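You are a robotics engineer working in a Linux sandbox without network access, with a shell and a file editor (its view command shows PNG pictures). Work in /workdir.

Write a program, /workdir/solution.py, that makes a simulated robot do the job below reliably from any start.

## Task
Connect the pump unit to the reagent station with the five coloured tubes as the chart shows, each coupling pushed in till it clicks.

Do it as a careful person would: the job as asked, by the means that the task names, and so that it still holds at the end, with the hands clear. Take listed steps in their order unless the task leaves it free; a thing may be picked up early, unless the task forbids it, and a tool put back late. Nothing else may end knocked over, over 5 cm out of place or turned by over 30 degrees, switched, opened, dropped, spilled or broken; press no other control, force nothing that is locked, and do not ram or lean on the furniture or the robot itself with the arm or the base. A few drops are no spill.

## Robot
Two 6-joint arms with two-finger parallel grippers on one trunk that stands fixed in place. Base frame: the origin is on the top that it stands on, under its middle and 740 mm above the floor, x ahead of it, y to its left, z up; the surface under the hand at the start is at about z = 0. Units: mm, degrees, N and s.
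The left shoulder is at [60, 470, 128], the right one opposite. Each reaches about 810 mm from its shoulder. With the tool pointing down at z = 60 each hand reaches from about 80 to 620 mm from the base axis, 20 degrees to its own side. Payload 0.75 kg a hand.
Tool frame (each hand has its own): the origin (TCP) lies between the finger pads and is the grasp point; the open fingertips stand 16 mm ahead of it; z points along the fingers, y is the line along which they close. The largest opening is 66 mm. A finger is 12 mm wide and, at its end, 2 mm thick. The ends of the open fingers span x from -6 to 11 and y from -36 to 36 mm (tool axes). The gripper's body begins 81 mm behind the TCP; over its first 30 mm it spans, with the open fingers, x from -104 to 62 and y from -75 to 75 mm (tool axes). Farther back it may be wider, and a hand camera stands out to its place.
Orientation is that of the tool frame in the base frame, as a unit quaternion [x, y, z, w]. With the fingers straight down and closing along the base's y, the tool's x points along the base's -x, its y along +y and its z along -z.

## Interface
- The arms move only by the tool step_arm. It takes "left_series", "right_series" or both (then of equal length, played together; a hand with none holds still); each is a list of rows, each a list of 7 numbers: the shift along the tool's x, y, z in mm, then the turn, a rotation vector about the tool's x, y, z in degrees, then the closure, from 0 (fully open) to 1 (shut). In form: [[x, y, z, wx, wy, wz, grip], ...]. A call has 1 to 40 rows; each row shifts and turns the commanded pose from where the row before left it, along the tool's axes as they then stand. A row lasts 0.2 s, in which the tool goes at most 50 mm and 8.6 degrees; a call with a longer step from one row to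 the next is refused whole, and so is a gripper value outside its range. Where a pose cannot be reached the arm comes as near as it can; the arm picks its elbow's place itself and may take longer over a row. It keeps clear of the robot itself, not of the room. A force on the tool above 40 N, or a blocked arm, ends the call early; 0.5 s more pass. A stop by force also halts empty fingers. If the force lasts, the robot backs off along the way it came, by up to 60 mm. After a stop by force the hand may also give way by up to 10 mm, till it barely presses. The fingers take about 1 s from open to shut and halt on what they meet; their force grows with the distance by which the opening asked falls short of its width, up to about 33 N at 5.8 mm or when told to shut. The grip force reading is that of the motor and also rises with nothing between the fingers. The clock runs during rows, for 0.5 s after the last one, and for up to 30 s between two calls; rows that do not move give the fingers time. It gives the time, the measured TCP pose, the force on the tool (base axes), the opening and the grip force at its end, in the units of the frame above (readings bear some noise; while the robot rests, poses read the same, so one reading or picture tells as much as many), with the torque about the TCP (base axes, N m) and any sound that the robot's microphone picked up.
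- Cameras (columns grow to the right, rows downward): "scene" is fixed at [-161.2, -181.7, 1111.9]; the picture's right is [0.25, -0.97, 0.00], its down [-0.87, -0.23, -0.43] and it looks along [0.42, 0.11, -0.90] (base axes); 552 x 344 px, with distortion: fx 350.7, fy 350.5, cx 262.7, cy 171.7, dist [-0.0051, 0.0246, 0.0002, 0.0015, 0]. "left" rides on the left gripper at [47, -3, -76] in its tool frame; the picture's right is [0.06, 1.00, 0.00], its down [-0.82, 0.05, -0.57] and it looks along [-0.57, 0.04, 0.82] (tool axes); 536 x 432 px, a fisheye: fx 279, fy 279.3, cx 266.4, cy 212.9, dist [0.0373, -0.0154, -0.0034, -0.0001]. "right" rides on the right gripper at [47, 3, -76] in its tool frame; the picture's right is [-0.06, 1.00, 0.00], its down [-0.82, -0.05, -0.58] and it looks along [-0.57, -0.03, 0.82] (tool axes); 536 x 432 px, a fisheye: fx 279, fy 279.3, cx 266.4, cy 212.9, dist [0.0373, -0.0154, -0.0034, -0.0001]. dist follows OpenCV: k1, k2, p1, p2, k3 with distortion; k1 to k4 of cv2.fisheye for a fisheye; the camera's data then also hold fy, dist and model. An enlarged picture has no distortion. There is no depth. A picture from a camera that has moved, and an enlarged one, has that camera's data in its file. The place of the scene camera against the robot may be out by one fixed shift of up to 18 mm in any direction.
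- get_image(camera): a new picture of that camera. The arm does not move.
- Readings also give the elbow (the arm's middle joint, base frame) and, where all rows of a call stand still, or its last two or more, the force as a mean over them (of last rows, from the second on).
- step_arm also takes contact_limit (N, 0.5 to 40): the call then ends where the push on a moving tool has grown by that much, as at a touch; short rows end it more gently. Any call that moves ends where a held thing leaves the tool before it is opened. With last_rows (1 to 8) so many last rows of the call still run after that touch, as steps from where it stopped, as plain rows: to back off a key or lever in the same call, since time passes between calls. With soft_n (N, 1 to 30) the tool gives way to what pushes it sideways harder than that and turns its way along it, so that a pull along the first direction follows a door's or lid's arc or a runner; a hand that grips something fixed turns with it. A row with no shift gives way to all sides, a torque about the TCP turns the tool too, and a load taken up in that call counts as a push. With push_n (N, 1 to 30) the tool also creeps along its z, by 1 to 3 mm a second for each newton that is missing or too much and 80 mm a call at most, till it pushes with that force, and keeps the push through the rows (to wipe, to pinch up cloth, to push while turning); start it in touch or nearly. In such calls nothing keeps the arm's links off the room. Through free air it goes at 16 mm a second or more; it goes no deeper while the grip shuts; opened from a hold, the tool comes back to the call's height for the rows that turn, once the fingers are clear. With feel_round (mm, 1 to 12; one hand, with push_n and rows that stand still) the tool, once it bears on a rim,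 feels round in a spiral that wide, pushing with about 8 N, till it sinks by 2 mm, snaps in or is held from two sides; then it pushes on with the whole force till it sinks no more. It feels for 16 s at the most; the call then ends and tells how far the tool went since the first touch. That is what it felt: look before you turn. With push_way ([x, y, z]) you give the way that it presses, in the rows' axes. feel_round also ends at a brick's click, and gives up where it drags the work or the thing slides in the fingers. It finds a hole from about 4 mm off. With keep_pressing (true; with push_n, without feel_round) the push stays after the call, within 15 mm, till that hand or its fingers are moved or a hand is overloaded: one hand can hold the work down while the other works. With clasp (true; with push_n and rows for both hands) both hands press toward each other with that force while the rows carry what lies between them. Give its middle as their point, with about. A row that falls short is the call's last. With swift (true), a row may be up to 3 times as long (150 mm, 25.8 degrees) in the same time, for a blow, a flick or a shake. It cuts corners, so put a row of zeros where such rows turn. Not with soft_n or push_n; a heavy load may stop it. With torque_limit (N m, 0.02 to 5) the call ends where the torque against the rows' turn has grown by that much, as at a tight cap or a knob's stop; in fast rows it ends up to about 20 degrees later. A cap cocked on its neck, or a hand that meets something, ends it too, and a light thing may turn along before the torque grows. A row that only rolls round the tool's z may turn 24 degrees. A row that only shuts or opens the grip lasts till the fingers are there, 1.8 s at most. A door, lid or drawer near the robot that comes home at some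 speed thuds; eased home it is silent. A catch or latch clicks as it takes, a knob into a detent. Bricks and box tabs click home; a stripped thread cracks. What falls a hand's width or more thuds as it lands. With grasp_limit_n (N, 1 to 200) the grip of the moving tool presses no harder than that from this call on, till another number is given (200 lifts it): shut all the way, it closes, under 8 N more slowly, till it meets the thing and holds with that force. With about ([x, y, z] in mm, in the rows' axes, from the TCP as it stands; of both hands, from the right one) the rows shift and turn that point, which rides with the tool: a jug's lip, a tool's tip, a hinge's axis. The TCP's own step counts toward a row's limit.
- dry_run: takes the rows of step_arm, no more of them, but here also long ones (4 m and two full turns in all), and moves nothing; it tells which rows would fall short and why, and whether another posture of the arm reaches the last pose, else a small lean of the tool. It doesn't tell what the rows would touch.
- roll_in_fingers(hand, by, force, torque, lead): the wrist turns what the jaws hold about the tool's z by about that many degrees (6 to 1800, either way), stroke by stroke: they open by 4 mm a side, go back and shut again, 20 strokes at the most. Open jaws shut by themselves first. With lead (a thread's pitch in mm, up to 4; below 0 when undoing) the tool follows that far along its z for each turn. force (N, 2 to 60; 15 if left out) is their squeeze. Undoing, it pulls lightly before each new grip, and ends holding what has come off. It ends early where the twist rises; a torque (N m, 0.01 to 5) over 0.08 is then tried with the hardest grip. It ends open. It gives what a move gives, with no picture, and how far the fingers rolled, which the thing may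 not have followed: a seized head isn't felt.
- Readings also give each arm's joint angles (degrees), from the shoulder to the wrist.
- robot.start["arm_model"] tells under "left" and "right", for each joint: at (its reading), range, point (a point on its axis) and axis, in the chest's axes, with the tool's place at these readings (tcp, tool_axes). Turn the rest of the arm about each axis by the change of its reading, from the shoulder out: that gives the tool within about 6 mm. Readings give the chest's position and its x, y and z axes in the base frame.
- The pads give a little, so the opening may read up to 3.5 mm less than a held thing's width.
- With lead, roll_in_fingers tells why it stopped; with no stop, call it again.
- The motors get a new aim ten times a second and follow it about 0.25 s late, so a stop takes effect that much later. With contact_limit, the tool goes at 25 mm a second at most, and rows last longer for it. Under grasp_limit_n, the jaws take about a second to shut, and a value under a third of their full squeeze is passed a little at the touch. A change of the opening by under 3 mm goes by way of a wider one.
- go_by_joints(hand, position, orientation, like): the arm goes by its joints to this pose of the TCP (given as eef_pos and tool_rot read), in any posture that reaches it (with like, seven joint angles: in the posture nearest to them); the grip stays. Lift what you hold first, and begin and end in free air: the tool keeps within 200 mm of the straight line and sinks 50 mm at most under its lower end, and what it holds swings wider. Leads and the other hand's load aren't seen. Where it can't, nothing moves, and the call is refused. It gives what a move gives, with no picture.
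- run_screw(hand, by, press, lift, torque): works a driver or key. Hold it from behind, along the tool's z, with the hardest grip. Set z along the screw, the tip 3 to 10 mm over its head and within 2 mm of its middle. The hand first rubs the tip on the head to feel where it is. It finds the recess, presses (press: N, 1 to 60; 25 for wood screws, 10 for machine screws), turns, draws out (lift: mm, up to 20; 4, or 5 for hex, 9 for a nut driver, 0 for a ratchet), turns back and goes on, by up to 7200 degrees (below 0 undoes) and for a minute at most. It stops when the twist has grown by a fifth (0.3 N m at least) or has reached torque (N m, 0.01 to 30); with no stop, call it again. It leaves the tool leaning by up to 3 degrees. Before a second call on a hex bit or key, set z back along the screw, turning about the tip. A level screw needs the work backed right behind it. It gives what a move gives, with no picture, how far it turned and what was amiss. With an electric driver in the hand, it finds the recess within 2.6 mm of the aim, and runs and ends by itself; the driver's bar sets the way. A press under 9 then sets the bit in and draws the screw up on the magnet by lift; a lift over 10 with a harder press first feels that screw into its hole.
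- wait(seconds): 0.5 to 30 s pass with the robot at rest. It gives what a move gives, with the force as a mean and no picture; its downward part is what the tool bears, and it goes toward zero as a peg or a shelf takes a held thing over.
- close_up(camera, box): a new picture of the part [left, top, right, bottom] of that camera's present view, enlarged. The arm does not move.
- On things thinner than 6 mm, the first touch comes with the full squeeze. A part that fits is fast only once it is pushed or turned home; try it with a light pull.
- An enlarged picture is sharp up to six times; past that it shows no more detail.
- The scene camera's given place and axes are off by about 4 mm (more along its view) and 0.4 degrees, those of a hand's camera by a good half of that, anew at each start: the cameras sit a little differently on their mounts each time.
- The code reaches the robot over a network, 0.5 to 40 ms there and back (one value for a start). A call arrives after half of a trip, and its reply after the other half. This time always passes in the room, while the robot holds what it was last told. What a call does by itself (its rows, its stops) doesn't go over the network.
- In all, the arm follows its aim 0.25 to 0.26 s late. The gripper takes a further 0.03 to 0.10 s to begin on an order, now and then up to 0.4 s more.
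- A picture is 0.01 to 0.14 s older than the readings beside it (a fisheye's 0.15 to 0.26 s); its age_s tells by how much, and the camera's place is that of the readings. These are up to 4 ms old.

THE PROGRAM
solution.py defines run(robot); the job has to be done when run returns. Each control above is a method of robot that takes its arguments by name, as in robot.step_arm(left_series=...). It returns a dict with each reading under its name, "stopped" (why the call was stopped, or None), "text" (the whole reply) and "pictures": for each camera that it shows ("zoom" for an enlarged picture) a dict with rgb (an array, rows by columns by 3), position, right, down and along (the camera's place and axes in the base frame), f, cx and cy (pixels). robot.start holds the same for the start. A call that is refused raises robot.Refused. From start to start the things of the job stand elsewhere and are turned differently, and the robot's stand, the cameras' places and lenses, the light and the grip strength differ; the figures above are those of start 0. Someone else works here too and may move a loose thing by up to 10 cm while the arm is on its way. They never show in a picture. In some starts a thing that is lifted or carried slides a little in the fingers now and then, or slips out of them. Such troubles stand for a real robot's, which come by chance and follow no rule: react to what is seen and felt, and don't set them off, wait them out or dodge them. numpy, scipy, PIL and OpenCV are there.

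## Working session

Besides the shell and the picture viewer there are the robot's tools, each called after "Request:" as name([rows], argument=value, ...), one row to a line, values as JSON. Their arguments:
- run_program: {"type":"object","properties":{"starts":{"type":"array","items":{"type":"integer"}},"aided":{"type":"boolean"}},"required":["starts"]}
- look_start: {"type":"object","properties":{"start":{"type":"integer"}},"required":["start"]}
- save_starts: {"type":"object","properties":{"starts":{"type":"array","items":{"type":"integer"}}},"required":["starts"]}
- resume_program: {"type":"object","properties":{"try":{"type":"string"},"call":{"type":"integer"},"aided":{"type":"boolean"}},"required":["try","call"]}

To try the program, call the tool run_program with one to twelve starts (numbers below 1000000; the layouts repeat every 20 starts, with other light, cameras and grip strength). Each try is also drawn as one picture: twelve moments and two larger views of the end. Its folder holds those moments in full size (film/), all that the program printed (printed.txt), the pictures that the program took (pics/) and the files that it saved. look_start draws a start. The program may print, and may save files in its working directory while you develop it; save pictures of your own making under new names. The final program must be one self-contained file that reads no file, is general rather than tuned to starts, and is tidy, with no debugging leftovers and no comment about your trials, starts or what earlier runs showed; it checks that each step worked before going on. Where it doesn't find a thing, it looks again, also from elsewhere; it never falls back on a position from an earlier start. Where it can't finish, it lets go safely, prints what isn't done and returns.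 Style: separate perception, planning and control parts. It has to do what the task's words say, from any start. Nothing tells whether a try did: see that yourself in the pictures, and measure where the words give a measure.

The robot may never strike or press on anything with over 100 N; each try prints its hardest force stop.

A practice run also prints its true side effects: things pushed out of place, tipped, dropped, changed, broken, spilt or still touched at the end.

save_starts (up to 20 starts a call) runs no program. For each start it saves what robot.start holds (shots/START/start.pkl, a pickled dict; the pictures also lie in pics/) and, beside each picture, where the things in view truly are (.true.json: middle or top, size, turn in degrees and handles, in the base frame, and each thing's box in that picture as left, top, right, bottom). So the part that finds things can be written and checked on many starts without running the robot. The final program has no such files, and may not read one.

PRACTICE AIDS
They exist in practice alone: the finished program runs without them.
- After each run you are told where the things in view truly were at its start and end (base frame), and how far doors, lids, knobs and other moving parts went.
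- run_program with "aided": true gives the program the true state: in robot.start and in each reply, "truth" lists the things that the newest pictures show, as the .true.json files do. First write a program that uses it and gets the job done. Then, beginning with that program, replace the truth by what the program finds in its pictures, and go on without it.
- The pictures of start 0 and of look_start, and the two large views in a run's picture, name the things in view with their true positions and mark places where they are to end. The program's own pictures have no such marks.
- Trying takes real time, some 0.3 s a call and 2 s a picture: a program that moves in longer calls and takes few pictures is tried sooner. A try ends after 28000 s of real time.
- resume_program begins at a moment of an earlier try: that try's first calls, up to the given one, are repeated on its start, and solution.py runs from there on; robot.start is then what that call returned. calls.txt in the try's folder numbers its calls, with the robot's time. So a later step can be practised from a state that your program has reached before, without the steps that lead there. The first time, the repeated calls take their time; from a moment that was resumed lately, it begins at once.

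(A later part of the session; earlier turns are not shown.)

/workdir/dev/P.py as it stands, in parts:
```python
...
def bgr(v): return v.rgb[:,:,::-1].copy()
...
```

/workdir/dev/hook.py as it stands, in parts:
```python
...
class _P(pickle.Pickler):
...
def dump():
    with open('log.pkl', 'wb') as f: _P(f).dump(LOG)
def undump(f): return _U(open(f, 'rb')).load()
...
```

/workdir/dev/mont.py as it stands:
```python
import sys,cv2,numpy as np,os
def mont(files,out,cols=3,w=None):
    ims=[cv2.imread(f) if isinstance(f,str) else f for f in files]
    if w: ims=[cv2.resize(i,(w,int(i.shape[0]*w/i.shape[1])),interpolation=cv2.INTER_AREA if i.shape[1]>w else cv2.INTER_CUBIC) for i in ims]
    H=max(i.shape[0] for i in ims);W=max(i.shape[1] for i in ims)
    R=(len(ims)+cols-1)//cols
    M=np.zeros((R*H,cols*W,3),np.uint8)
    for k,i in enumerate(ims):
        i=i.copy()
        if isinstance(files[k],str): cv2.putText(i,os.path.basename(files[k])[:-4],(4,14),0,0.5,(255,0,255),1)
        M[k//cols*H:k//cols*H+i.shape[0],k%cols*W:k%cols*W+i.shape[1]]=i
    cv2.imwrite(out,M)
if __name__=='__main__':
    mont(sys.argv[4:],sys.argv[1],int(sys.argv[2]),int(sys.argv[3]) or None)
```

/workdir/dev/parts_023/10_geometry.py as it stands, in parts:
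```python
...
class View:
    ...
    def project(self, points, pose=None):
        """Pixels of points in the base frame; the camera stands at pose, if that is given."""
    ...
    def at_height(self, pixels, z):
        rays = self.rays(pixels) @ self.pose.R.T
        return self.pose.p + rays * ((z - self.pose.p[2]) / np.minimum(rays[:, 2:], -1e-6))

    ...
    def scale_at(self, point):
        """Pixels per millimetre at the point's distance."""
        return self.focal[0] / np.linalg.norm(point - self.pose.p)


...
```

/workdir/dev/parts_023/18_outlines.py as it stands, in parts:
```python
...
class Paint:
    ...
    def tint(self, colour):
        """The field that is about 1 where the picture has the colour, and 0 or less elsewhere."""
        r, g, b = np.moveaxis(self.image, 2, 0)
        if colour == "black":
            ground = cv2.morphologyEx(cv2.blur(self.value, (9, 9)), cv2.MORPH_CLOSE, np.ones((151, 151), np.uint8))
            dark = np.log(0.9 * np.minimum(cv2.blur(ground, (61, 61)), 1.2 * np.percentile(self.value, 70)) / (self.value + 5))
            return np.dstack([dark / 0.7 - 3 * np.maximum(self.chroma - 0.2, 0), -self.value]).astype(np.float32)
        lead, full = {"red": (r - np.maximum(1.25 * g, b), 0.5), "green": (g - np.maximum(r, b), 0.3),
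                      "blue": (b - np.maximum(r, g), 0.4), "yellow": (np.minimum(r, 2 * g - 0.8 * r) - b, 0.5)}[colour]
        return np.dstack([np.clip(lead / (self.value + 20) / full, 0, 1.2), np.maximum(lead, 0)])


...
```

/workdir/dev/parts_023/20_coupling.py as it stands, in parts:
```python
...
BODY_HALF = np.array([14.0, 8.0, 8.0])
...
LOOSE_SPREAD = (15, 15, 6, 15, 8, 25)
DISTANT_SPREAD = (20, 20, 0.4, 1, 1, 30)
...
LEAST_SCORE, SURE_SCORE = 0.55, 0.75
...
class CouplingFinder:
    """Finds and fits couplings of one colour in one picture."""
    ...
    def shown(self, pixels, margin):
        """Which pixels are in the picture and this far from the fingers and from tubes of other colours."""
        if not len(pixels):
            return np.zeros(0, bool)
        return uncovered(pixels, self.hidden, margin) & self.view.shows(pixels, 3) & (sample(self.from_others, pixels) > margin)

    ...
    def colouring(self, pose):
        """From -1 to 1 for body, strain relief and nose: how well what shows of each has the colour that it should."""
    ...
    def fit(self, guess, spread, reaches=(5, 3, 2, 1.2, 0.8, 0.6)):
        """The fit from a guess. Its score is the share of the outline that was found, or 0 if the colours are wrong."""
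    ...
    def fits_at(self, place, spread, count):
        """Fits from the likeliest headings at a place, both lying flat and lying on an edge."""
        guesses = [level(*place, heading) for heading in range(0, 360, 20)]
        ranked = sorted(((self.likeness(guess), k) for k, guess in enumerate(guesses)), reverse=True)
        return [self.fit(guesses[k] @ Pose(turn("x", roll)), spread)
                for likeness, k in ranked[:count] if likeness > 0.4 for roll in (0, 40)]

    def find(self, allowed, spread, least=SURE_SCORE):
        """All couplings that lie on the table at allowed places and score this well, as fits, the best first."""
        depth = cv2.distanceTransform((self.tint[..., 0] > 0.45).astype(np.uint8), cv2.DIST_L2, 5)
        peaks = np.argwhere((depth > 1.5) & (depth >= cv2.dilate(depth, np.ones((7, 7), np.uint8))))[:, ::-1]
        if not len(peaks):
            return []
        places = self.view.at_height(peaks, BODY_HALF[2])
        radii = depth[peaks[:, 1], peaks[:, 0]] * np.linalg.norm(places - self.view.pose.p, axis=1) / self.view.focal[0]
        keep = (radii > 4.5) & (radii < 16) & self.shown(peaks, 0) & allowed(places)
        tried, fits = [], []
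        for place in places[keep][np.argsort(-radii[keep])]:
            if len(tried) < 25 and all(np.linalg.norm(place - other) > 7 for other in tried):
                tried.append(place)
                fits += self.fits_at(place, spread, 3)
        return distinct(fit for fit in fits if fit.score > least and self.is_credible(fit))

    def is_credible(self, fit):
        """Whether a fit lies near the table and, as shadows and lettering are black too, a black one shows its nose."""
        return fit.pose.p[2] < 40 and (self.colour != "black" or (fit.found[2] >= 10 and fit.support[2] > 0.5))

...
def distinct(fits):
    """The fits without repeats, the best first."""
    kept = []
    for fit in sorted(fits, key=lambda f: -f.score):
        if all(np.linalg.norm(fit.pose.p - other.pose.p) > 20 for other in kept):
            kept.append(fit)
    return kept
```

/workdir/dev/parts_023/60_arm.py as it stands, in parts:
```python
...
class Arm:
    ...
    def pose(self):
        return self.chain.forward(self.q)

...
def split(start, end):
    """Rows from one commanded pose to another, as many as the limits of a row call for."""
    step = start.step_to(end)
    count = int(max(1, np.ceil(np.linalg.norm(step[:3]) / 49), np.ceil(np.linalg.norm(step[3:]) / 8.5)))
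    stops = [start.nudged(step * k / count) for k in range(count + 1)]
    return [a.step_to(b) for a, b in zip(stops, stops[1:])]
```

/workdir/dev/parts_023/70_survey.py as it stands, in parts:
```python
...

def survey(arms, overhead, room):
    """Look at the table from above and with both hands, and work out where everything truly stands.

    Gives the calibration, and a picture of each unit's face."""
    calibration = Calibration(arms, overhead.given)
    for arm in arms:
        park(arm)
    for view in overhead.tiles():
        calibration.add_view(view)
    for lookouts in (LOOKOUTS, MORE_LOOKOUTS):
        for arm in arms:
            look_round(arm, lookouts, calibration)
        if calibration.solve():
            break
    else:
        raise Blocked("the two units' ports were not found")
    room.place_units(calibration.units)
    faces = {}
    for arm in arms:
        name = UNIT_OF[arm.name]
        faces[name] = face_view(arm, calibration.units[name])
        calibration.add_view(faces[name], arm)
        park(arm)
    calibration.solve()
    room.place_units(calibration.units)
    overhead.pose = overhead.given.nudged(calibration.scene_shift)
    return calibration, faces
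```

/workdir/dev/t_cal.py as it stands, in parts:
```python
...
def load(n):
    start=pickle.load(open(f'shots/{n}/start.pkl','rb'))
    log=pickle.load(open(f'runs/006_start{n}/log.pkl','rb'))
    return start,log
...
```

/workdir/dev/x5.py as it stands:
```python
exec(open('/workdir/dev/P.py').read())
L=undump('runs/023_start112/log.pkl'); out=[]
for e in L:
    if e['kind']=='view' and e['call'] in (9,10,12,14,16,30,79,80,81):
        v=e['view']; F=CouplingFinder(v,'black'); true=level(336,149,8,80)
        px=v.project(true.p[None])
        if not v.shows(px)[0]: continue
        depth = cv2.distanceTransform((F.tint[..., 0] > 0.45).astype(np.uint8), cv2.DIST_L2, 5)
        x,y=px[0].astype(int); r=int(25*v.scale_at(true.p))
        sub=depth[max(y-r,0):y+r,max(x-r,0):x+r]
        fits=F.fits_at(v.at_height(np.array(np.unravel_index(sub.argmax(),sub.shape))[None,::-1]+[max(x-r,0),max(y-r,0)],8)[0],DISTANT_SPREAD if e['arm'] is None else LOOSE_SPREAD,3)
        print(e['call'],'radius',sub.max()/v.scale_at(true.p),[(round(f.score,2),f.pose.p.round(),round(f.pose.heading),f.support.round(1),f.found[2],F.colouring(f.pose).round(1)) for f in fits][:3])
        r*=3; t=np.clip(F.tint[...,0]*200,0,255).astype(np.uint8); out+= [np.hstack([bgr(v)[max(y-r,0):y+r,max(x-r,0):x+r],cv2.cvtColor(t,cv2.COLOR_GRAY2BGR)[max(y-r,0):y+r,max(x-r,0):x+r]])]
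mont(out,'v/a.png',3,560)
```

```bash
cd /workdir && cat dev/P.py; python3 dev/x5.py; cat dev/t14.py dev/t16.py dev/mkset.py | head -120
```

```text
import glob,pickle,sys,json,time
for _f in sorted(glob.glob('/workdir/parts/*.py')): exec(compile(open(_f).read(),_f,'exec'))
np.set_printoptions(precision=2,suppress=True,linewidth=200)
sys.path.insert(0,'/workdir/dev')
from mont import mont
def loadview(f):
    c=json.load(open(f.replace('.png','.json'))); c['rgb']=cv2.imread(f)[:,:,::-1].copy(); return View(c)
def bgr(v): return v.rgb[:,:,::-1].copy()
def draw(im,v,pose,col=(0,255,255),k=1):
    for part in (BODY,RELIEF,NOSE):
        cv2.polylines(im,[(((hull_of(v,pose(part))+.5)*k-.5)*16).astype(np.int32)],True,col,1,cv2.LINE_AA,4)
def rpy(p): return Rotation.from_matrix(p.R).as_euler('ZYX',degrees=True)
exec(compile(open('/workdir/dev/hook.py').read(),'hook','exec'))
np.set_printoptions(precision=2,suppress=True,linewidth=200)
9 radius 16.292167873405973 [(np.float64(0.35), array([338., 148.,   8.]), 16, array([0.3, 0.3, 0.4]), np.int64(17), array([1. , 0.6, 0.9])), (np.float64(0.34), array([339., 149.,   8.]), 15, array([0.4, 0.3, 0.3]), np.int64(15), array([1. , 0.7, 1. ])), (0.0, array([338., 149.,   8.]), -142, array([0.3, 0.4, 0.2]), np.int64(12), array([ 1. ,  0.9, -0.7]))]
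10 radius 16.018077274565414 [(np.float64(0.32), array([339., 148.,   8.]), 17, array([0.4, 0.3, 0.3]), np.int64(13), array([1. , 0.7, 0.9])), (np.float64(0.35), array([339., 149.,   8.]), 16, array([0.4, 0.4, 0.3]), np.int64(14), array([1. , 0.8, 1. ])), (0.0, array([338., 149.,   8.]), -140, array([0.4, 0.4, 0.2]), np.int64(10), array([ 1. ,  0.9, -0.7]))]
12 radius 20.67835668584471 [(np.float64(0.84), array([340., 148.,   9.]), 75, array([0.8, 0.5, 1. ]), np.int64(61), array([1., 1., 1.])), (np.float64(0.84), array([340., 148.,   8.]), 75, array([0.8, 0.5, 1. ]), np.int64(61), array([1., 1., 1.])), (0.0, array([341., 148.,   6.]), -105, array([0.7, 0.4, 0.4]), np.int64(26), array([ 1. ,  0.2, -1. ]))]
14 radius 13.320378443251853 [(np.float64(0.44), array([333., 132.,  15.]), -84, array([0.5, 0.5, 0.4]), np.int64(23), array([1. , 1. , 0.1])), (np.float64(0.45), array([326., 127.,  21.]), -91, array([0.5, 0.6, 0.4]), np.int64(23), array([1. , 1. , 0.1])), (0.0, array([321., 129.,  25.]), -90, array([0.7, 0.1, 0.3]), np.int64(17), array([ 1. , -0.7, -0.1]))]
16 radius 18.871223977535966 [(np.float64(0.35), array([319., 126.,  24.]), -108, array([0.4, 0.7, 0.3]), np.int64(17), array([ 1. ,  0.2, -0.3])), (np.float64(0.3), array([319., 123.,  24.]), -101, array([0.3, 0.8, 0.2]), np.int64(15), array([1. , 1. , 0.2])), (0.0, array([316., 126.,  27.]), -97, array([0.6, 0.4, 0.3]), np.int64(22), array([ 1. ,  0.7, -0.5]))]
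30 radius 38.93846109415695 [(0.0, array([309., 126.,  31.]), 99, array([0.1, 0.7, 0.5]), np.int64(60), array([ 1.,  1., -1.])), (0.0, array([309., 126.,  32.]), 102, array([0.2, 0.8, 0.5]), np.int64(60), array([ 1.,  1., -1.])), (0.0, array([329., 130.,   4.]), -122, array([0.3, 0.1, 0.3]), np.int64(26), array([ 1.,  1., -1.]))]
80 radius 16.823820636601145 [(np.float64(0.37), array([340., 143.,   8.]), 18, array([0.4, 0.3, 0.3]), np.int64(13), array([1. , 0.6, 0.8])), (np.float64(0.36), array([339., 144.,   9.]), 16, array([0.4, 0.4, 0.4]), np.int64(14), array([1. , 0.6, 1. ])), (0.0, array([339., 140.,   8.]), -137, array([0.3, 0.5, 0.3]), np.int64(12), array([ 1. ,  1. , -0.8]))]
# table fits on the data set
exec(open('/workdir/dev/P.py').read())
np.set_printoptions(precision=1,suppress=True,linewidth=220)
S=[s for s in undump('dev/set16.pkl') if 'fit' in s['kind'] and s['args'][2][0]==12]
ims=[];t=time.time();sc=[]
for s in S:
    col,(g,),_=s['args']; v=s['view']
    F=CouplingFinder(v,col); p=F.near(g,lambda P: np.ones(len(P),bool)); v.__dict__.pop('paint',0)
    score=F.fit(p,LOOSE_SPREAD,(0.8,0.6,0.6)).score if p else 0; sc.append(score)
    if score<0.75 and not (p is None and s["name"].startswith("5:") and col=="black"):
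        im=bgr(v)
        if p: draw(im,v,p)
        im=im[::-1,::-1].copy(); cv2.putText(im,f"{s['name']} {col[:3]} {score:.2f}",(5,40),0,1.3,(255,0,255),3); ims.append(im)
print(len(S),len(ims),(time.time()-t)/len(S),np.percentile(sc,[5,10,25,50,75])*100)
pickle.dump(ims,open('v/ims.pkl','wb'))
mont(ims[:42],'v/a.png',7,200); 
if ims[42:]: mont(ims[42:84],'v/b.png',7,200)
# held fits on the data set
exec(open('/workdir/dev/P.py').read())
np.set_printoptions(precision=1,suppress=True,linewidth=220)
S=[s for s in undump('dev/set16.pkl') if 'fit' in s['kind'] and s['args'][2][0]==5]
ims=[];t=time.time();D={}
for s in S:
    col,gs,_=s['args']; g=gs[0]; v=s['view']
    F=CouplingFinder(v,col); p=F.in_fingers(g)
    f=F.fit(p,(5, 1.5, 4, 6, 10, 2),(0.8,0.6,0.6)) if p else None; v.__dict__.pop('paint',0)
    d=s['pose'].step_to(p) if p and s['pose'] else None
    if p: D.setdefault(col,[]).append(np.r_[(v.tool.inv()@p).p,(v.tool.inv()@p)(NOSE_POINT),f.score*100,f.support*100])
    if p is None or d is None or f.score<0.6 or np.abs(d[:3]).max()>3.5:
        im=bgr(v)
        if s['pose']: draw(im,v,s['pose'],(255,255,0))
        if p: draw(im,v,p)
        im=im[::-1,::-1].copy(); cv2.putText(im,f"{s['name']} {col[:3]} {f.score if p else 0:.2f}",(5,40),0,1.3,(255,0,255),3); ims.append(im)
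print(len(S),len(ims),(time.time()-t)/len(S))
for c,d in D.items(): print(c,len(d),np.median(d,0),np.std(d,0)[:6])
mont(ims[:28],'v/a.png',7,200)
# collects all hand views with the fit calls made on them
exec(open('/workdir/dev/P.py').read())
S=[]
for run in sorted(glob.glob('runs/'+sys.argv[1]+'_*')):
    L=undump(run+'/log.pkl')
    for e in L:
        if e['kind']=='view': v=e['view']; call=e['call']; arm=e['arm']
        if e['kind'] in('fit','nofit','ring','noring') and arm:
            S.append(dict(name=run.split('start')[1]+':%d'%call,view=v,kind=e['kind'],pose=e['pose'],args=e['args']))
with open(sys.argv[2],'wb') as f: _P(f).dump(S)
import collections; print(collections.Counter(s['kind'] for s in S))
```

View /workdir/v/a.png

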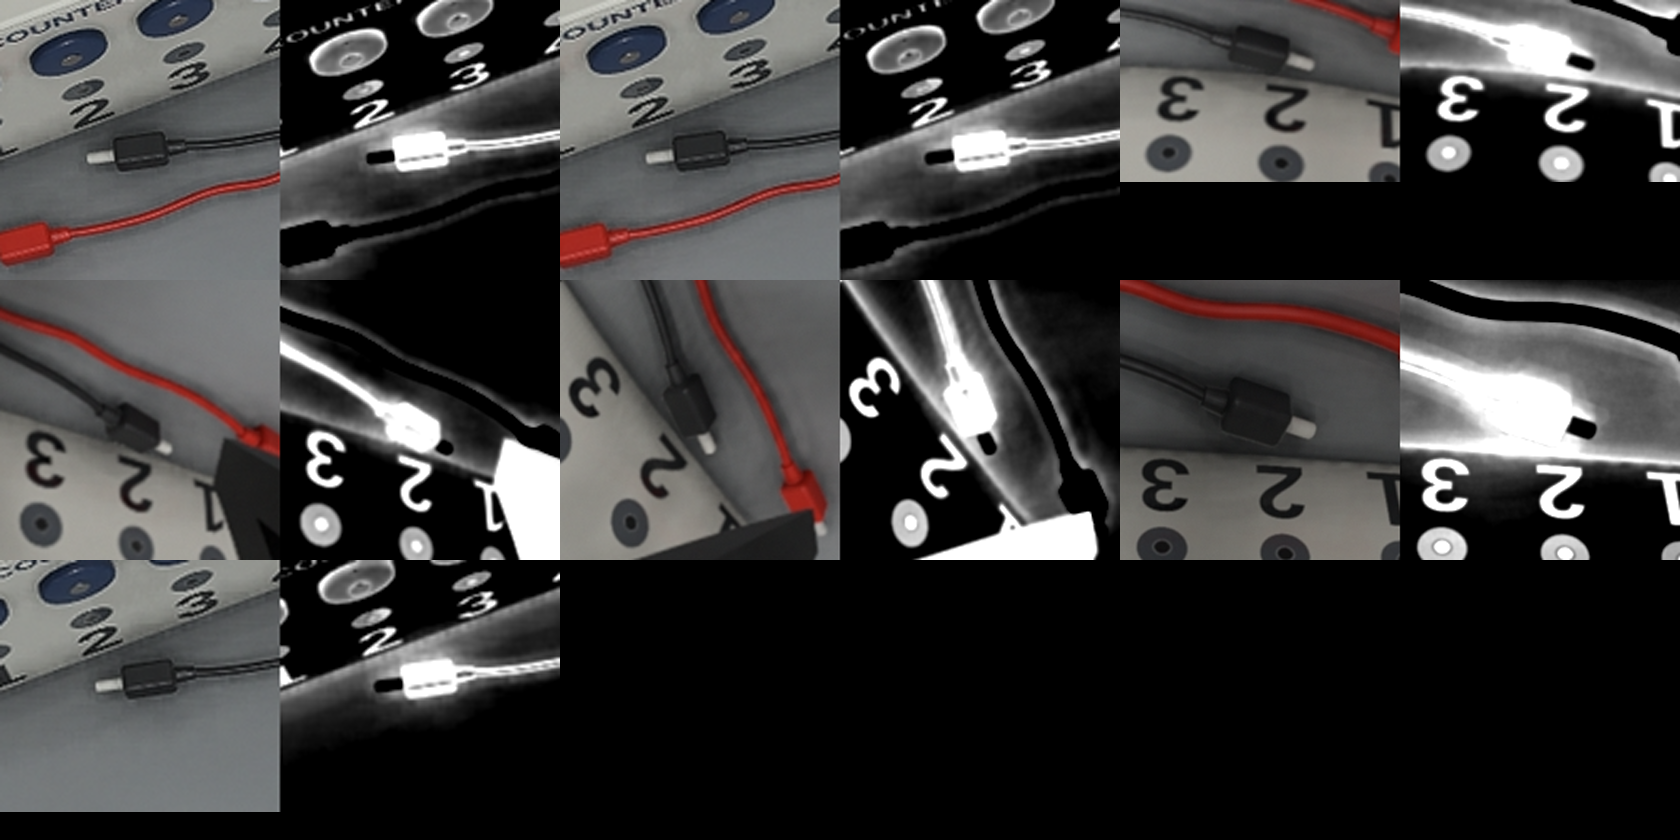

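```bash
cd /workdir && ls shots | tr '\n' ' '; ls shots/12 shots/12/pics; python3 -c "
import json;d=json.load(open('shots/12/pics/000_scene.true.json'));print(type(d));T=d['things'] if isinstance(d,dict) else d
for t in T[:30]: print(str(t)[:230])" | head -20; ls runs/023_start112 | head -30; cat parts/40_calibration.py parts/30_ports.py; nproc
```

```text
0 1 10 11 12 13 14 15 16 17 18 19 2 3 4 5 6 7 8 9 shots/12:
pics
start.pkl

shots/12/pics:
000_left.json
000_left.png
000_left.true.json
000_right.json
000_right.png
000_right.true.json
000_scene.json
000_scene.png
000_scene.true.json
<class 'dict'>
{'name': 'blue tube', 'centre': [169.0, 21.0, 4.0], 'corners': [[177.0, 283.0, 8.0], [155.0, -242.0, 8.0], [155.0, -242.0, 8.0], [177.0, 283.0, 8.0]], 'top_z': 9.0, 'box': [177, 218, 347, 253]}
{'name': 'blue coupling', 'centre': [177.0, 307.0, 8.0], 'size': [16.0, 16.0, 52.0], 'yaw': 173.0, 'tilt': 90, 'foot_top_z': [0.0, 16.0], 'box': [159, 250, 177, 259]}
{'name': 'blue coupling', 'centre': [154.0, -266.0, 8.0], 'size': [16.0, 16.0, 52.0], 'yaw': 152.0, 'tilt': 90, 'foot_top_z': [0.0, 16.0], 'box': [346, 214, 363, 222]}
{'name': 'green tube', 'centre': [179.0, -55.0, 4.0], 'corners': [[216.0, 203.0, 10.0], [171.0, -319.0, 8.0], [171.0, -319.0, 8.0], [216.0, 203.0, 10.0]], 'top_z': 10.0, 'box': [200, 208, 369, 239]}
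{'name': 'green coupling', 'centre': [227.0, 225.0, 9.0], 'size': [16.0, 16.0, 52.0], 'yaw': -115.0, 'tilt': 87, 'foot_top_z': [-1.0, 18.0], 'box': [183, 229, 200, 236]}
{'name': 'green coupling', 'centre': [171.0, -343.0, 8.0], 'size': [16.0, 16.0, 52.0], 'yaw': 119.0, 'tilt': 90, 'foot_top_z': [0.0, 16.0], 'box': [368, 203, 385, 211]}
{'name': 'red tube', 'centre': [302.0, -66.0, 3.0], 'corners': [[308.0, 198.0, 8.0], [308.0, 198.0, 8.0], [306.0, -330.0, 8.0], [306.0, -330.0, 8.0]], 'top_z': 8.0, 'box': [197, 168, 359, 206]}
{'name': 'red coupling', 'centre': [311.0, 221.0, 8.0], 'size': [16.0, 16.0, 52.0], 'yaw': -37.0, 'tilt': 90, 'foot_top_z': [0.0, 16.0], 'box': [179, 203, 197, 210]}
{'name': 'red coupling', 'centre': [305.0, -354.0, 8.0], 'size': [16.0, 16.0, 52.0], 'yaw': 3.0, 'tilt': 90, 'foot_top_z': [0.0, 16.0], 'box': [358, 164, 374, 171]}
{'name': 'yellow tube', 'centre': [68.0, 2.0, 3.0], 'corners': [[89.0, 265.0, 8.0], [47.0, -261.0, 8.0], [47.0, -261.0, 8.0], [89.0, 265.0, 8.0]], 'top_z': 8.0, 'box': [188, 250, 365, 281]}
{'name': 'yellow coupling', 'centre': [91.0, 289.0, 8.0], 'size': [16.0, 16.0, 52.0], 'yaw': -69.0, 'tilt': 90, 'foot_top_z': [0.0, 16.0], 'box': [169, 278, 188, 285]}
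{'name': 'yellow coupling', 'centre': [45.0, -285.0, 8.0], 'size': [16.0, 16.0, 52.0], 'yaw': -112.0, 'tilt': 90, 'foot_top_z': [0.0, 16.0], 'box': [364, 246, 382, 254]}
{'name': 'black tube', 'centre': [280.0, -133.0, 4.0], 'corners': [[331.0, 126.0, 8.0], [241.0, -394.0, 8.0], [241.0, -394.0, 8.0], [331.0, 126.0, 8.0]], 'top_z': 8.0, 'box': [218, 182, 384, 195]}
{'name': 'black coupling', 'centre': [336.0, 149.0, 8.0], 'size': [16.0, 16.0, 52.0], 'yaw': 0.0, 'tilt': 90, 'foot_top_z': [0.0, 16.0], 'box': [201, 190, 218, 197]}
{'name': 'black coupling', 'centre': [237.0, -418.0, 8.0], 'size': [16.0, 16.0, 52.0], 'yaw': 153.0, 'tilt': 90, 'foot_top_z': [0.0, 16.0], 'box': [384, 179, 401, 185]}
calls.txt
ck_118.pkl
ck_149.pkl
ck_178.pkl
ck_207.pkl
ck_239.pkl
ck_268.pkl
ck_299.pkl
ck_318.pkl
ck_348.pkl
ck_367.pkl
ck_386.pkl
ck_39.pkl
ck_405.pkl
ck_424.pkl
ck_443.pkl
ck_84.pkl
film
film.png
log.pkl
pics
printed.txt
solution.py
# ---------------------------------------------------------------- perception: one frame for all cameras

WORK_AREA = np.array([[-60.0, -530.0], [540.0, 530.0]])
ARM_FEET = np.array([[60.0, 470.0], [60.0, -470.0]])
FOOT_RADIUS = 100.0
POLE_RADIUS = 48.0


def on_open_table(points):
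    xy = points[..., :2]
    inside = np.all((xy > WORK_AREA[0]) & (xy < WORK_AREA[1]), axis=-1) & (np.linalg.norm(xy, axis=-1) > POLE_RADIUS)
    return inside & (np.linalg.norm(xy[..., None, :] - ARM_FEET, axis=-1).min(-1) > FOOT_RADIUS - 20)


class Sighting:
    """A thing seen by a camera: its place in that camera's axes, and how sure its distance is."""

    def __init__(self, arm, view, thing, local, distance_known):
        self.arm, self.view, self.thing = arm, view, thing
        self.way, self.distance = unit(local), np.linalg.norm(local)
        self.distance_weight = 1 / (1 + 0.02 * self.distance) if distance_known else 0.0


class Calibration:
    """Finds the joints' offsets, the scene camera's shift and the two units' places from shared sightings."""

    def __init__(self, arms, scene):
        self.arms, self.scene = arms, scene
        self.scene_shift = np.zeros(6)
        self.couplings = {}
        self.units = {}
        self.sightings = []
        self.ring_views = []

    def add_view(self, view, arm=None):
        spread = (20, 20, 15, 3, 3, 30) if arm else DISTANT_SPREAD
        for colour in COLOURS:
            for fit in CouplingFinder(view, colour).find(on_open_table, spread, 0.85)[:2]:
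                key = (colour, fit.pose.p[1] > 0)
                self.couplings.setdefault(key, level(*fit.pose.p[:2], BODY_HALF[2], fit.pose.heading))
                self.sightings.append(Sighting(arm, view, key, view.pose.inv()(fit.pose.p), arm is not None))
        if arm:
            self.ring_views.append((arm, view, view.rays(ring_centres(view))))

    def camera(self, arm, view):
        if arm is None:
            return self.scene.nudged(self.scene_shift) @ view.in_lens
        return arm.chain.forward(view.angles + arm.offsets) @ arm.camera @ view.in_lens

    def place_of(self, thing):
        if thing in self.couplings:
            return self.couplings[thing].p
        return self.units[thing[0]](port_place(thing[1]))

    def pack(self):
        units = [[*pose.p, pose.heading] for pose in self.units.values()]
        couplings = [pose.p[:2] for pose in self.couplings.values()]
        return np.concatenate([self.scene_shift, *(arm.offsets for arm in self.arms), *couplings, *units])

    def unpack(self, x):
        values = iter(x)

        def take(count):
            return np.fromiter(values, float, count)

        self.scene_shift = take(6)
        for arm in self.arms:
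            arm.offsets = take(6)
        self.couplings = {key: Pose(pose.R, (*take(2), BODY_HALF[2])) for key, pose in self.couplings.items()}
        self.units = {name: level(*take(4)) for name in self.units}

    def misses(self):
        cameras, misses = {}, []
        for s in self.sightings:
            if id(s.view) not in cameras:
                cameras[id(s.view)] = self.camera(s.arm, s.view).inv()
            local = cameras[id(s.view)](self.place_of(s.thing))
            along = local @ s.way
            across = (local - along * s.way) / (0.6 + 0.003 * s.distance if s.arm else 0.6)
            misses.append(across + s.way * (along - s.distance) * s.distance_weight)
        return np.reshape(misses, (-1, 3))

    def adjust(self):
        spread = np.r_[10, 10, 10, 0.4, 0.4, 0.4, np.tile([1.5, 1.0, 1.2, 3.5, 2.0, 2.5], len(self.arms))]
        start = self.pack()

        def residuals(x):
            self.unpack(x)
            misses = self.misses()
            damped = misses / (1 + (misses**2).sum(1, keepdims=True) / tolerance**2) ** 0.35
            heights = [(pose.p[2] - PORT_HEIGHT) / 2 for pose in self.units.values()]
            return np.r_[damped.ravel(), heights, x[:len(spread)] / spread, (x - start)[len(spread):] / 100]

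        x = start
        for tolerance in (20.0, 2.5):
            x = least_squares(residuals, x, max_nfev=12, diff_step=None, xtol=1e-4).x
        self.unpack(x)

    def find_units(self):
        """Look for two rows of five evenly spaced rings; the left one is the pump's. Tells whether both were found."""
        seen = []
        for arm, view, rays in self.ring_views:
            camera = self.camera(arm, view)
            for ray in rays:
                way = camera.R @ ray
                if way[2] < -0.1:
                    distance = (PORT_HEIGHT - camera.p[2]) / way[2]
                    seen.append((arm, view, ray * distance, camera.p + way * distance))
        rows = port_rows(np.array([s[3] for s in seen]).reshape(-1, 3))
        if len(rows) < 2:
            return False
        self.units = dict(zip(("pump", "station"), sorted(rows[:2], key=lambda row: -row.p[1])))
        self.sightings = [s for s in self.sightings if s.thing in self.couplings]
        for arm, view, local, place in seen:
            for thing in itertools.product(self.units, range(5)):
                miss = place - self.place_of(thing)
                if abs(miss[1]) < 18 and abs(miss[0]) < 25:
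                    self.sightings.append(Sighting(arm, view, thing, local, False))
        return True

    def solve(self):
        """Fit everything to the sightings so far. Tells whether both units were found."""
        self.adjust()
        found = self.find_units()
        self.adjust()
        return found
# ---------------------------------------------------------------- perception: ports
# A unit's frame: origin in its middle port, x into the face, y to the robot's left, z up.

PORT_PITCH = 54.0
PORT_HEIGHT = 60.0
RING = lathe((0, 11.2), corners=60)


def port_place(index):
    """The place of a port in its unit's frame, counted from the left."""
    return np.array([0.0, (2 - index) * PORT_PITCH, 0.0])


def ring_centres(view):
    """Pixels of the middles of all dark grey rings round a darker hole."""
    grey = view.paint.image.mean(2)
    found = []
    for level in np.geomspace(50, 170, 10):
        contours, _ = cv2.findContours((grey < level).astype(np.uint8), cv2.RETR_LIST, cv2.CHAIN_APPROX_NONE)
        for contour in contours:
            if not 20 < len(contour) < 500:
                continue
            centre, (short, long), angle = cv2.fitEllipse(contour)
            if not 4 < short < 200 or long > 3.6 * short or any(np.hypot(*(f - centre)) < long / 2 for f in found):
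                continue
            axes = turn("z", angle)[:2, :2] * [short / 2, long / 2]
            radii = np.linalg.norm((contour[:, 0] - centre) @ np.linalg.inv(axes).T, axis=1)
            if np.abs(radii - 1).mean() * short / 2 > 0.3 + 0.008 * short:
                continue
            a = np.linspace(0, 2 * np.pi, 16, endpoint=False)
            circles = centre + np.array([0.12, 0.7, 1.35])[:, None, None] * (np.c_[np.cos(a), np.sin(a)] @ axes.T)
            hole, ring, face = np.median(sample(grey, circles), axis=1)
            if hole < 0.88 * ring and ring < 0.85 * face and np.median(sample(view.paint.chroma, circles)[1]) < 0.3:
                found.append(np.array(centre))
    return np.array(found).reshape(-1, 2)


def port_rows(points):
    """The poses of units whose five ports are all among the points, the best supported first."""
    guesses = []
        span = a - b
        if abs(np.linalg.norm(span) / PORT_PITCH - 4) < 0.5 and abs(span[0]) < 0.6 * span[1]:
            hits = np.linalg.norm((points[:, None] - np.linspace(a, b, 5)) / [15, 9, 9], axis=2) < 1
            if hits.any(0).all():
                guesses.append((hits.sum(), level(*(a + b) / 2, np.degrees(np.arctan2(-span[0], span[1])))))
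    rows = []
    for _, pose in sorted(guesses, key=lambda guess: -guess[0]):
        if all(np.linalg.norm(pose.p - other.p) > 5 * PORT_PITCH for other in rows):
            rows.append(pose)
    return rows


def refit_port(view, guess, hidden):
    """A port's pose from the edge of its ring, which lies near the guess; None if too little of that edge shows."""
    dark, scale = view.paint.darkness(), view.scale_at(guess.p)

    def parts_at(pose):
        points, normals = outline(view, pose, RING, 0.6 * scale)
        free = uncovered(view.project(pose(points)), hidden, 1.0 * scale)
        return [(dark, points[free], normals[free])]

    _, points, normals = parts_at(guess)[0]
    if len(points) < 18:
        return None
    shifts = np.array([(0, *yz) for yz in itertools.product(np.arange(-9, 9.1, 0.75), repeat=2)])
    edge = contrast(dark, view.project(guess(points + shifts[:, None])), normals, 1.2 * scale)
    hole = contrast(dark, view.project(guess(points * 0.33 + shifts[:, None])), normals, 1.5 * scale)
    start = guess @ Pose(None, shifts[np.argmax(edge + 0.3 * hole)])
    fit = fit_outline(view, parts_at, start, (2.5, 3, 3, 0.01, 0.01, 0.01), (1.8, 1.2, 0.8))
    return fit.pose if fit.found[0] >= 18 and fit.support[0] > 0.5 else None
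2
```

```bash
cd /workdir && cat > dev/mk2.py <<'EOF'
# survey views with the true places of the couplings
exec(open('/workdir/dev/P.py').read())
S=[]; seen=set()
for run in sorted(glob.glob('runs/023_*')+glob.glob('runs/018_*')+glob.glob('runs/017_*')+glob.glob('runs/016_*'),reverse=True):
    k=int(run.split('start')[1])
    if k in seen: continue
    seen.add(k)
    T=json.load(open(f'shots/{k%20}/pics/000_scene.true.json'))['things']
    truth=[(t['name'].split()[0],np.array(t['centre'])) for t in T if t['name'].endswith('coupling')]
    for e in undump(run+'/log.pkl'):
        if e['kind']=='job': break
        if e['kind']=='view': S.append(dict(name=f"{k}:{e['call']}",arm=e['arm'],view=e['view'],truth=truth))
with open('dev/survey.pkl','wb') as f: _P(f).dump(S)
print(len(S),sorted(seen))
EOF
python3 dev/mk2.py
cat > dev/t31.py <<'EOF'
# recall of find() for one colour on the survey views: t31.py tag [part]
exec(open('/workdir/dev/P.py').read())
from multiprocessing import Pool
S=undump('dev/survey.pkl'); col=sys.argv[2] if len(sys.argv)>2 else 'black'
def job(i):
    s=S[i]; v=s['view']; t=time.process_time()
    fits=CouplingFinder(v,col).find(on_open_table,LOOSE_SPREAD if s['arm'] else DISTANT_SPREAD); v.__dict__.pop('paint',0)
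    out=[]
    for f in fits:
        d=[np.linalg.norm(f.pose.p[:2]-p[:2]) if c==col else 1e9 for c,p in s['truth']]
        out.append((int(np.argmin(d)) if min(d)<(60 if s['arm'] else 30) else -1,round(float(f.score),2),f.pose.p.round()))
    return s['name'],s['arm'],out,time.process_time()-t
with Pool(2) as p: R=p.map(job,range(len(S)),8)
pickle.dump(R,open(f'v/rec_{sys.argv[1]}.pkl','wb'))
for over in (True,False):
    r=[x for x in R if (x[1] is None)==over]
    got={(x[0].split(':')[0],o[0]) for x in r for o in x[2] if o[0]>=0}
    want={(s['name'].split(':')[0],i) for s in S for i,(c,p) in enumerate(s['truth']) if c==col}
    print('overhead' if over else 'hand','hits',sum(o[0]>=0 for x in r for o in x[2]),'sure',sum(o[0]>=0 and o[1]>0.85 for x in r for o in x[2]),'things',len(got),'of',len(want),'missed',sorted(want-got),'false',[(x[0],o[1],o[2]) for x in r for o in x[2] if o[0]<0],'time',round(np.mean([x[3] for x in r]),2))
EOF
time OMP_NUM_THREADS=1 python3 dev/t31.py base
```

```text
504 [0, 2, 3, 4, 5, 6, 7, 8, 9, 10, 11, 12, 13, 14, 15, 16, 17, 18, 19, 101, 103, 109, 112, 113, 114, 115, 116, 119]
overhead hits 119 sure 117 things 50 of 56 missed [('112', 8), ('12', 8), ('17', 9), ('18', 8), ('5', 9), ('7', 8)] false [] time 1.78
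hand hits 113 sure 102 things 48 of 56 missed [('103', 9), ('109', 8), ('109', 9), ('112', 8), ('17', 9), ('3', 9), ('6', 8), ('7', 8)] false [('115:12', 0.77, array([446.,   8.,  14.])), ('115:12', 0.76, array([ 428., -238.,   13.])), ('115:14', 0.79, array([398.,  61.,  30.])), ('115:21', 0.88, array([401., 111.,  -1.])), ('103:25', 0.92, array([ 373., -326.,   37.])), ('7:16', 0.84, array([408., 181.,  33.])), ('5:14', 0.77, array([401.,  -9.,   8.])), ('5:23', 0.78, array([359.,  -7.,  21.])), ('11:25', 0.78, array([ 412., -165.,   39.])), ('3:25', 0.96, array([ 371., -330.,   37.])), ('15:21', 0.77, array([414.,  73.,  -8.])), ('14:16', 0.76, array([406., 181.,  29.]))] time 1.6
real	7m24.338s
user	13m54.048s
sys	0m1.039s
```

```bash
cd /workdir && cat > dev/x6.py <<'EOF'
exec(open('/workdir/dev/P.py').read())
S=undump('dev/survey.pkl'); out=[]
for k,i in [('112',8),('17',9),('18',8),('5',9),('7',8)]:
    best=None
    for s in S:
        if s['name'].split(':')[0]==k and s['arm'] is None:
            v=s['view']; p=s['truth'][i][1]; px=v.project(p[None])[0]; m=min(*px,*(v.size-px))
            if best is None or m>best[0]: best=(m,s,px,p)
    m,s,px,p=best; v=s['view']; F=CouplingFinder(v,'black'); x,y=px.astype(int); r=int(70*v.scale_at(p))
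    fits=F.find(on_open_table,DISTANT_SPREAD,0.3)
    print(s['name'],p,[(round(f.score,2),f.pose.p.round()) for f in fits])
    t=np.clip(F.tint[...,0]*150,0,255).astype(np.uint8); sl=np.s_[max(y-r,0):y+r,max(x-r,0):x+r]
    out.append(np.hstack([bgr(v)[sl],cv2.cvtColor(t,cv2.COLOR_GRAY2BGR)[sl]]))
mont(out,'v/a.png',3,520)
EOF
python3 dev/x6.py
```

```text
112:10 [336. 149.   8.] []
17:8 [ 337. -273.    8.] [(np.float64(0.45), array([ 537., -236.,    9.])), (np.float64(0.43), array([ 540., -367.,    8.])), (np.float64(0.42), array([ 476., -284.,    7.]))]
18:10 [388. 150.   9.] [(np.float64(0.39), array([419., 155.,   8.]))]
5:8 [ 353. -430.    8.] []
7:10 [342. 227.   8.] [(np.float64(0.45), array([330., 204.,   8.]))]
```

View /workdir/v/a.png

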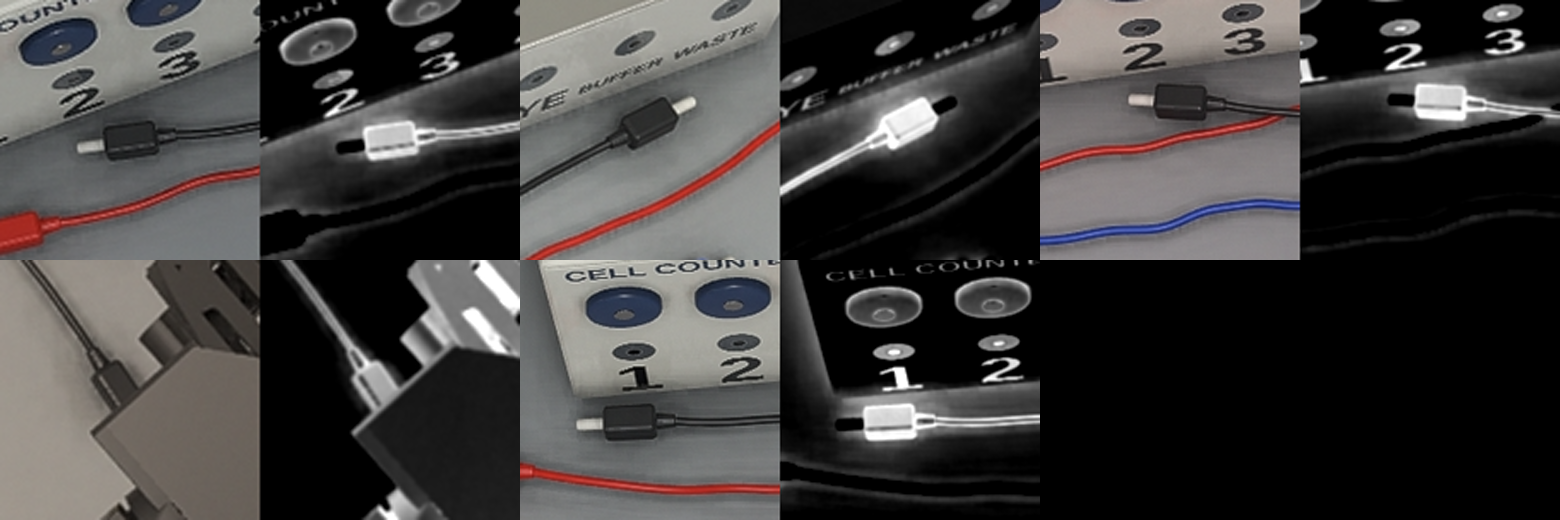

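```bash
cd /workdir && python3 - <<'EOF'
import re
p='parts/20_coupling.py'; s=open(p).read()
old=s[s.index('    def find(self, allowed'):s.index('    def is_credible')]
new='''    def patches(self, allowed, least_tint):
        """Allowed places on the table with a patch of this much tint that is about as wide as a coupling, the widest first."""
        depth = cv2.distanceTransform((self.tint[..., 0] > least_tint).astype(np.uint8), cv2.DIST_L2, 5)
        peaks = np.argwhere((depth > 1.5) & (depth >= cv2.dilate(depth, np.ones((7, 7), np.uint8))))[:, ::-1]
        if not len(peaks):
            return []
        places = self.view.at_height(peaks, BODY_HALF[2])
        radii = depth[peaks[:, 1], peaks[:, 0]] * np.linalg.norm(places - self.view.pose.p, axis=1) / self.view.focal[0]
        keep = (radii > 4.5) & (radii < 16) & self.shown(peaks, 0) & allowed(places)
        return places[keep][np.argsort(-radii[keep])]

    def find(self, allowed, spread, least=SURE_SCORE):
        """All couplings that lie on the table at allowed places and score this well, as fits, the best first.

        A black one merges with the shade round it unless only the darkest part of the picture is taken."""
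        tried, fits = [], []
        for least_tint in (1.3, 0.9, 0.45) if self.colour == "black" else (0.45,):
            for place in self.patches(allowed, least_tint):
                if len(tried) < 40 and all(np.linalg.norm(place - other) > 6 for other in tried):
                    tried.append(place)
                    fits += self.fits_at(place, spread, 3)
        return distinct(fit for fit in fits if fit.score > least and self.is_credible(fit))

'''
s=s.replace(old,new); open(p,'w').write(s)
EOF
python3 dev/x6.py
python3 - <<'EOF'
p='/workdir/parts/18_outlines.py'; s=open(p).read()
old=s[s.index('            ground = cv2.morph'):s.index('            return np.dstack([dark')]
new='''            ground = cv2.morphologyEx(cv2.blur(self.value, (9, 9)), cv2.MORPH_CLOSE, np.ones((151, 151), np.uint8))
            ground = cv2.blur(cv2.erode(ground, np.ones((41, 41), np.uint8)), (41, 41))
            dark = np.log(0.9 * np.minimum(ground + 5, 1.2 * np.percentile(self.value, 70)) / (self.value + 5))
'''
open(p,'w').write(s.replace(old,new))
EOF
python3 dev/x6.py
```

```text
112:10 [336. 149.   8.] [(np.float64(1.0), array([332., 151.,   8.]))]
17:8 [ 337. -273.    8.] [(np.float64(1.0), array([ 343., -273.,    8.])), (np.float64(0.45), array([ 537., -236.,    9.])), (np.float64(0.43), array([ 540., -367.,    8.])), (np.float64(0.42), array([ 476., -284.,    7.]))]
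18:10 [388. 150.   9.] [(np.float64(0.42), array([415., 143.,   8.]))]
5:8 [ 353. -430.    8.] []
7:10 [342. 227.   8.] [(np.float64(1.0), array([326., 239.,   8.])), (np.float64(0.45), array([330., 204.,   8.]))]
112:10 [336. 149.   8.] [(np.float64(1.0), array([332., 151.,   8.]))]
17:8 [ 337. -273.    8.] [(np.float64(1.0), array([ 343., -273.,    8.])), (np.float64(0.45), array([ 537., -236.,    9.])), (np.float64(0.43), array([ 540., -367.,    8.])), (np.float64(0.42), array([ 476., -284.,    7.]))]
18:10 [388. 150.   9.] [(np.float64(0.39), array([414., 150.,   7.]))]
5:8 [ 353. -430.    8.] [(np.float64(0.53), array([ 386., -423.,    5.]))]
7:10 [342. 227.   8.] [(np.float64(1.0), array([326., 239.,   8.]))]
```

View /workdir/v/a.png

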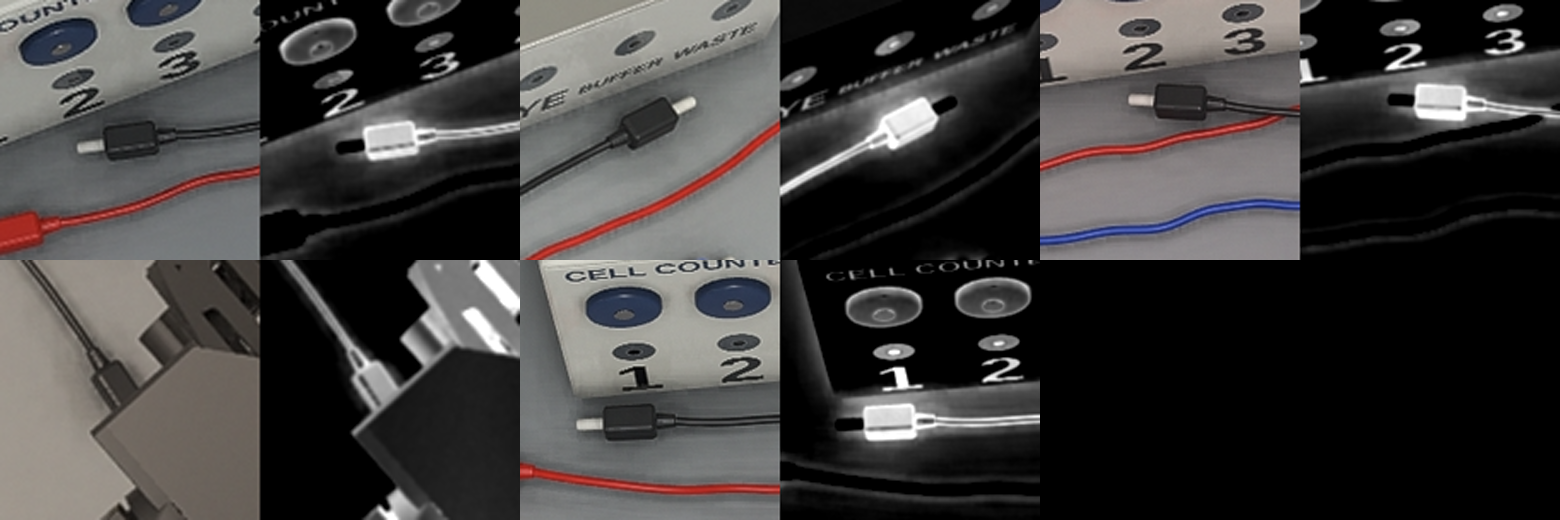

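```bash
cd /workdir && cp dev/parts_023/18_outlines.py parts/ && cat > dev/x7.py <<'EOF'
exec(open('/workdir/dev/P.py').read())
S=undump('dev/survey.pkl')
s=[s for s in S if s['name']=='18:10'][0]; v=s['view']; F=CouplingFinder(v,'black')
for t in (1.3,0.9,0.45):
    P=F.patches(on_open_table,t); print(t,len(P),[p.round() for p in P if np.linalg.norm(p[:2]-(388,150))<30][:6])
    for p in P:
        if np.linalg.norm(p[:2]-(388,150))<20:
            print('  ',p.round(),[(round(f.score,2),f.pose.p.round(),round(f.pose.heading),f.support.round(1),F.colouring(f.pose).round(1)) for f in F.fits_at(p,DISTANT_SPREAD,3)][::2]); break
EOF
python3 dev/x7.py
```

```text
1.3 17 [array([409., 142.,   8.]), array([412., 151.,   8.]), array([411., 150.,   8.]), array([411., 149.,   8.]), array([411., 148.,   8.]), array([410., 151.,   8.])]
0.9 9 [array([406., 146.,   8.]), array([406., 145.,   8.])]
   [406. 146.   8.] [(np.float64(1.0), array([405., 143.,   8.]), 77, array([1., 1., 1.]), array([1., 1., 1.])), (0.0, array([407., 142.,   8.]), 149, array([0.2, 0.3, 0.1]), array([ 1. ,  0.6, -0. ])), (0.0, array([404., 143.,   8.]), -123, array([0.4, 0.4, 0.3]), array([ 1. ,  0.9, -0.8]))]
0.45 52 []
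```

```bash
cd /workdir && python3 - <<'EOF'
p='parts/20_coupling.py'; s=open(p).read()
old=s[s.index('        tried, fits = [], []\n        for least_tint'):s.index('        return distinct(fit for fit in fits if fit.score > least and')]
new='''        fits = []
        for least_tint in (0.9, 0.45, 1.3) if self.colour == "black" else (0.45,):
            tried = []
            for place in self.patches(allowed, least_tint):
                known = any(fit.score > 0.9 and np.linalg.norm(place - fit.pose.p) < 15 for fit in fits)
                if len(tried) < 25 and not known and all(np.linalg.norm(place - other) > 7 for other in tried):
                    tried.append(place)
                    fits += self.fits_at(place, spread, 3)
'''
s=s.replace(old,new); open(p,'w').write(s)
EOF
python3 dev/x6.py; (OMP_NUM_THREADS=1 python3 dev/t31.py multi > v/multi.txt 2>&1 &) ; sleep 1; cat dev/story.py; cat dev/t24.py
```

```text
112:10 [336. 149.   8.] [(np.float64(1.0), array([332., 151.,   8.]))]
17:8 [ 337. -273.    8.] [(np.float64(1.0), array([ 343., -273.,    8.])), (np.float64(0.45), array([ 537., -236.,    9.])), (np.float64(0.43), array([ 540., -367.,    8.])), (np.float64(0.42), array([ 476., -284.,    7.]))]
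18:10 [388. 150.   9.] [(np.float64(1.0), array([405., 143.,   8.]))]
5:8 [ 353. -430.    8.] []
7:10 [342. 227.   8.] [(np.float64(1.0), array([326., 239.,   8.])), (np.float64(0.45), array([330., 204.,   8.]))]
# usage: story.py run [from-to] [v]: one line per pick / push
exec(open('/workdir/dev/P.py').read())
np.set_printoptions(precision=1,suppress=True,linewidth=200)
L=undump(sys.argv[1]+'/log.pkl'); verbose='v' in sys.argv
lo,hi=map(int,sys.argv[2].split('-')) if len(sys.argv)>2 and '-' in sys.argv[2] else (0,99999)
push=None; call=0; line=''
def f(a): return ' '.join('%.0f'%x for x in a)
for e in L:
    k=e['kind']; call=e.get('call',call)
    if k=='send': last=e
    if not lo<=call<=hi: continue
    if k=='pick': line+=f"\n#{e['call']} {e['arm'][0]} {e['colour']} [{f(e['pose'].p[:2])} {e['pose'].heading:.0f}]"
    if k=='chosen': line+=f" -> [{f(e['pose'].p)} / {f(rpy(e['pose']))}] {e['grasp']} {'D' if e['direct'] else 'shift'}"
    if k=='picked': line+=f" w{e['width']}"
    if k in('nofit','noring'): line+=f' {k}@{call}'
    if k=='push': push=e; line+=f" | " + (f"\n     held {e['held'].p} {rpy(e['held'])}" if verbose else '')
    if k=='send':
        if push: 
            n=(push['port'].inv()@e['pose']@push['held'])(NOSE_POINT)
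            if verbose: line+=f" {n}"
            if 'snap' in e['text']: line+=f'*{n[0]:.1f}'
        t=' '.join(x for x in e['text'].split(' | ') if 'stops so far' not in x and 'snap' not in x)
        if t: line+=f" !{e['call']} {t[:80]}"
    if k=='pushed': line+=' ok' if e['ok'] else f' miss{n[0]:.1f}'; push=None
print(line)
# pushes that got in: nose track, force
exec(open('/workdir/dev/P.py').read())
np.set_printoptions(precision=1,suppress=True,linewidth=250)
for run in sorted(glob.glob('runs/'+sys.argv[1]+'_*')):
    L=undump(run+'/log.pkl'); push=None; sends=[]
    for e in L:
        k=e['kind']
        if k=='pick': col=e['colour']; arm=e['arm']
        if k=='send': sends.append(e)
        if k=='push': push=e; sends=[]
        if k=='pushed':
            d=np.array([(push['port'].inv()@s['pose']@push['held'])(NOSE_POINT) for s in sends])
            if d[:,0].max()>4.5:
                n=len(sends)-2
                if n-1>=int(sys.argv[2]): print(run[-2:],sends[-1]['call'],arm[0],col[:3],'%.0f %.0f'%tuple(push['port'].p[:2]),'p%.0f'%-rpy(push['held'])[1],'ok ' if e['ok'] else 'MISS',' '.join('%s%s'%(x,'*' if 'snap' in s['text'] else '') for x,s in zip(d[:n],sends)), 'F',sends[n-1]['force'].round())
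```

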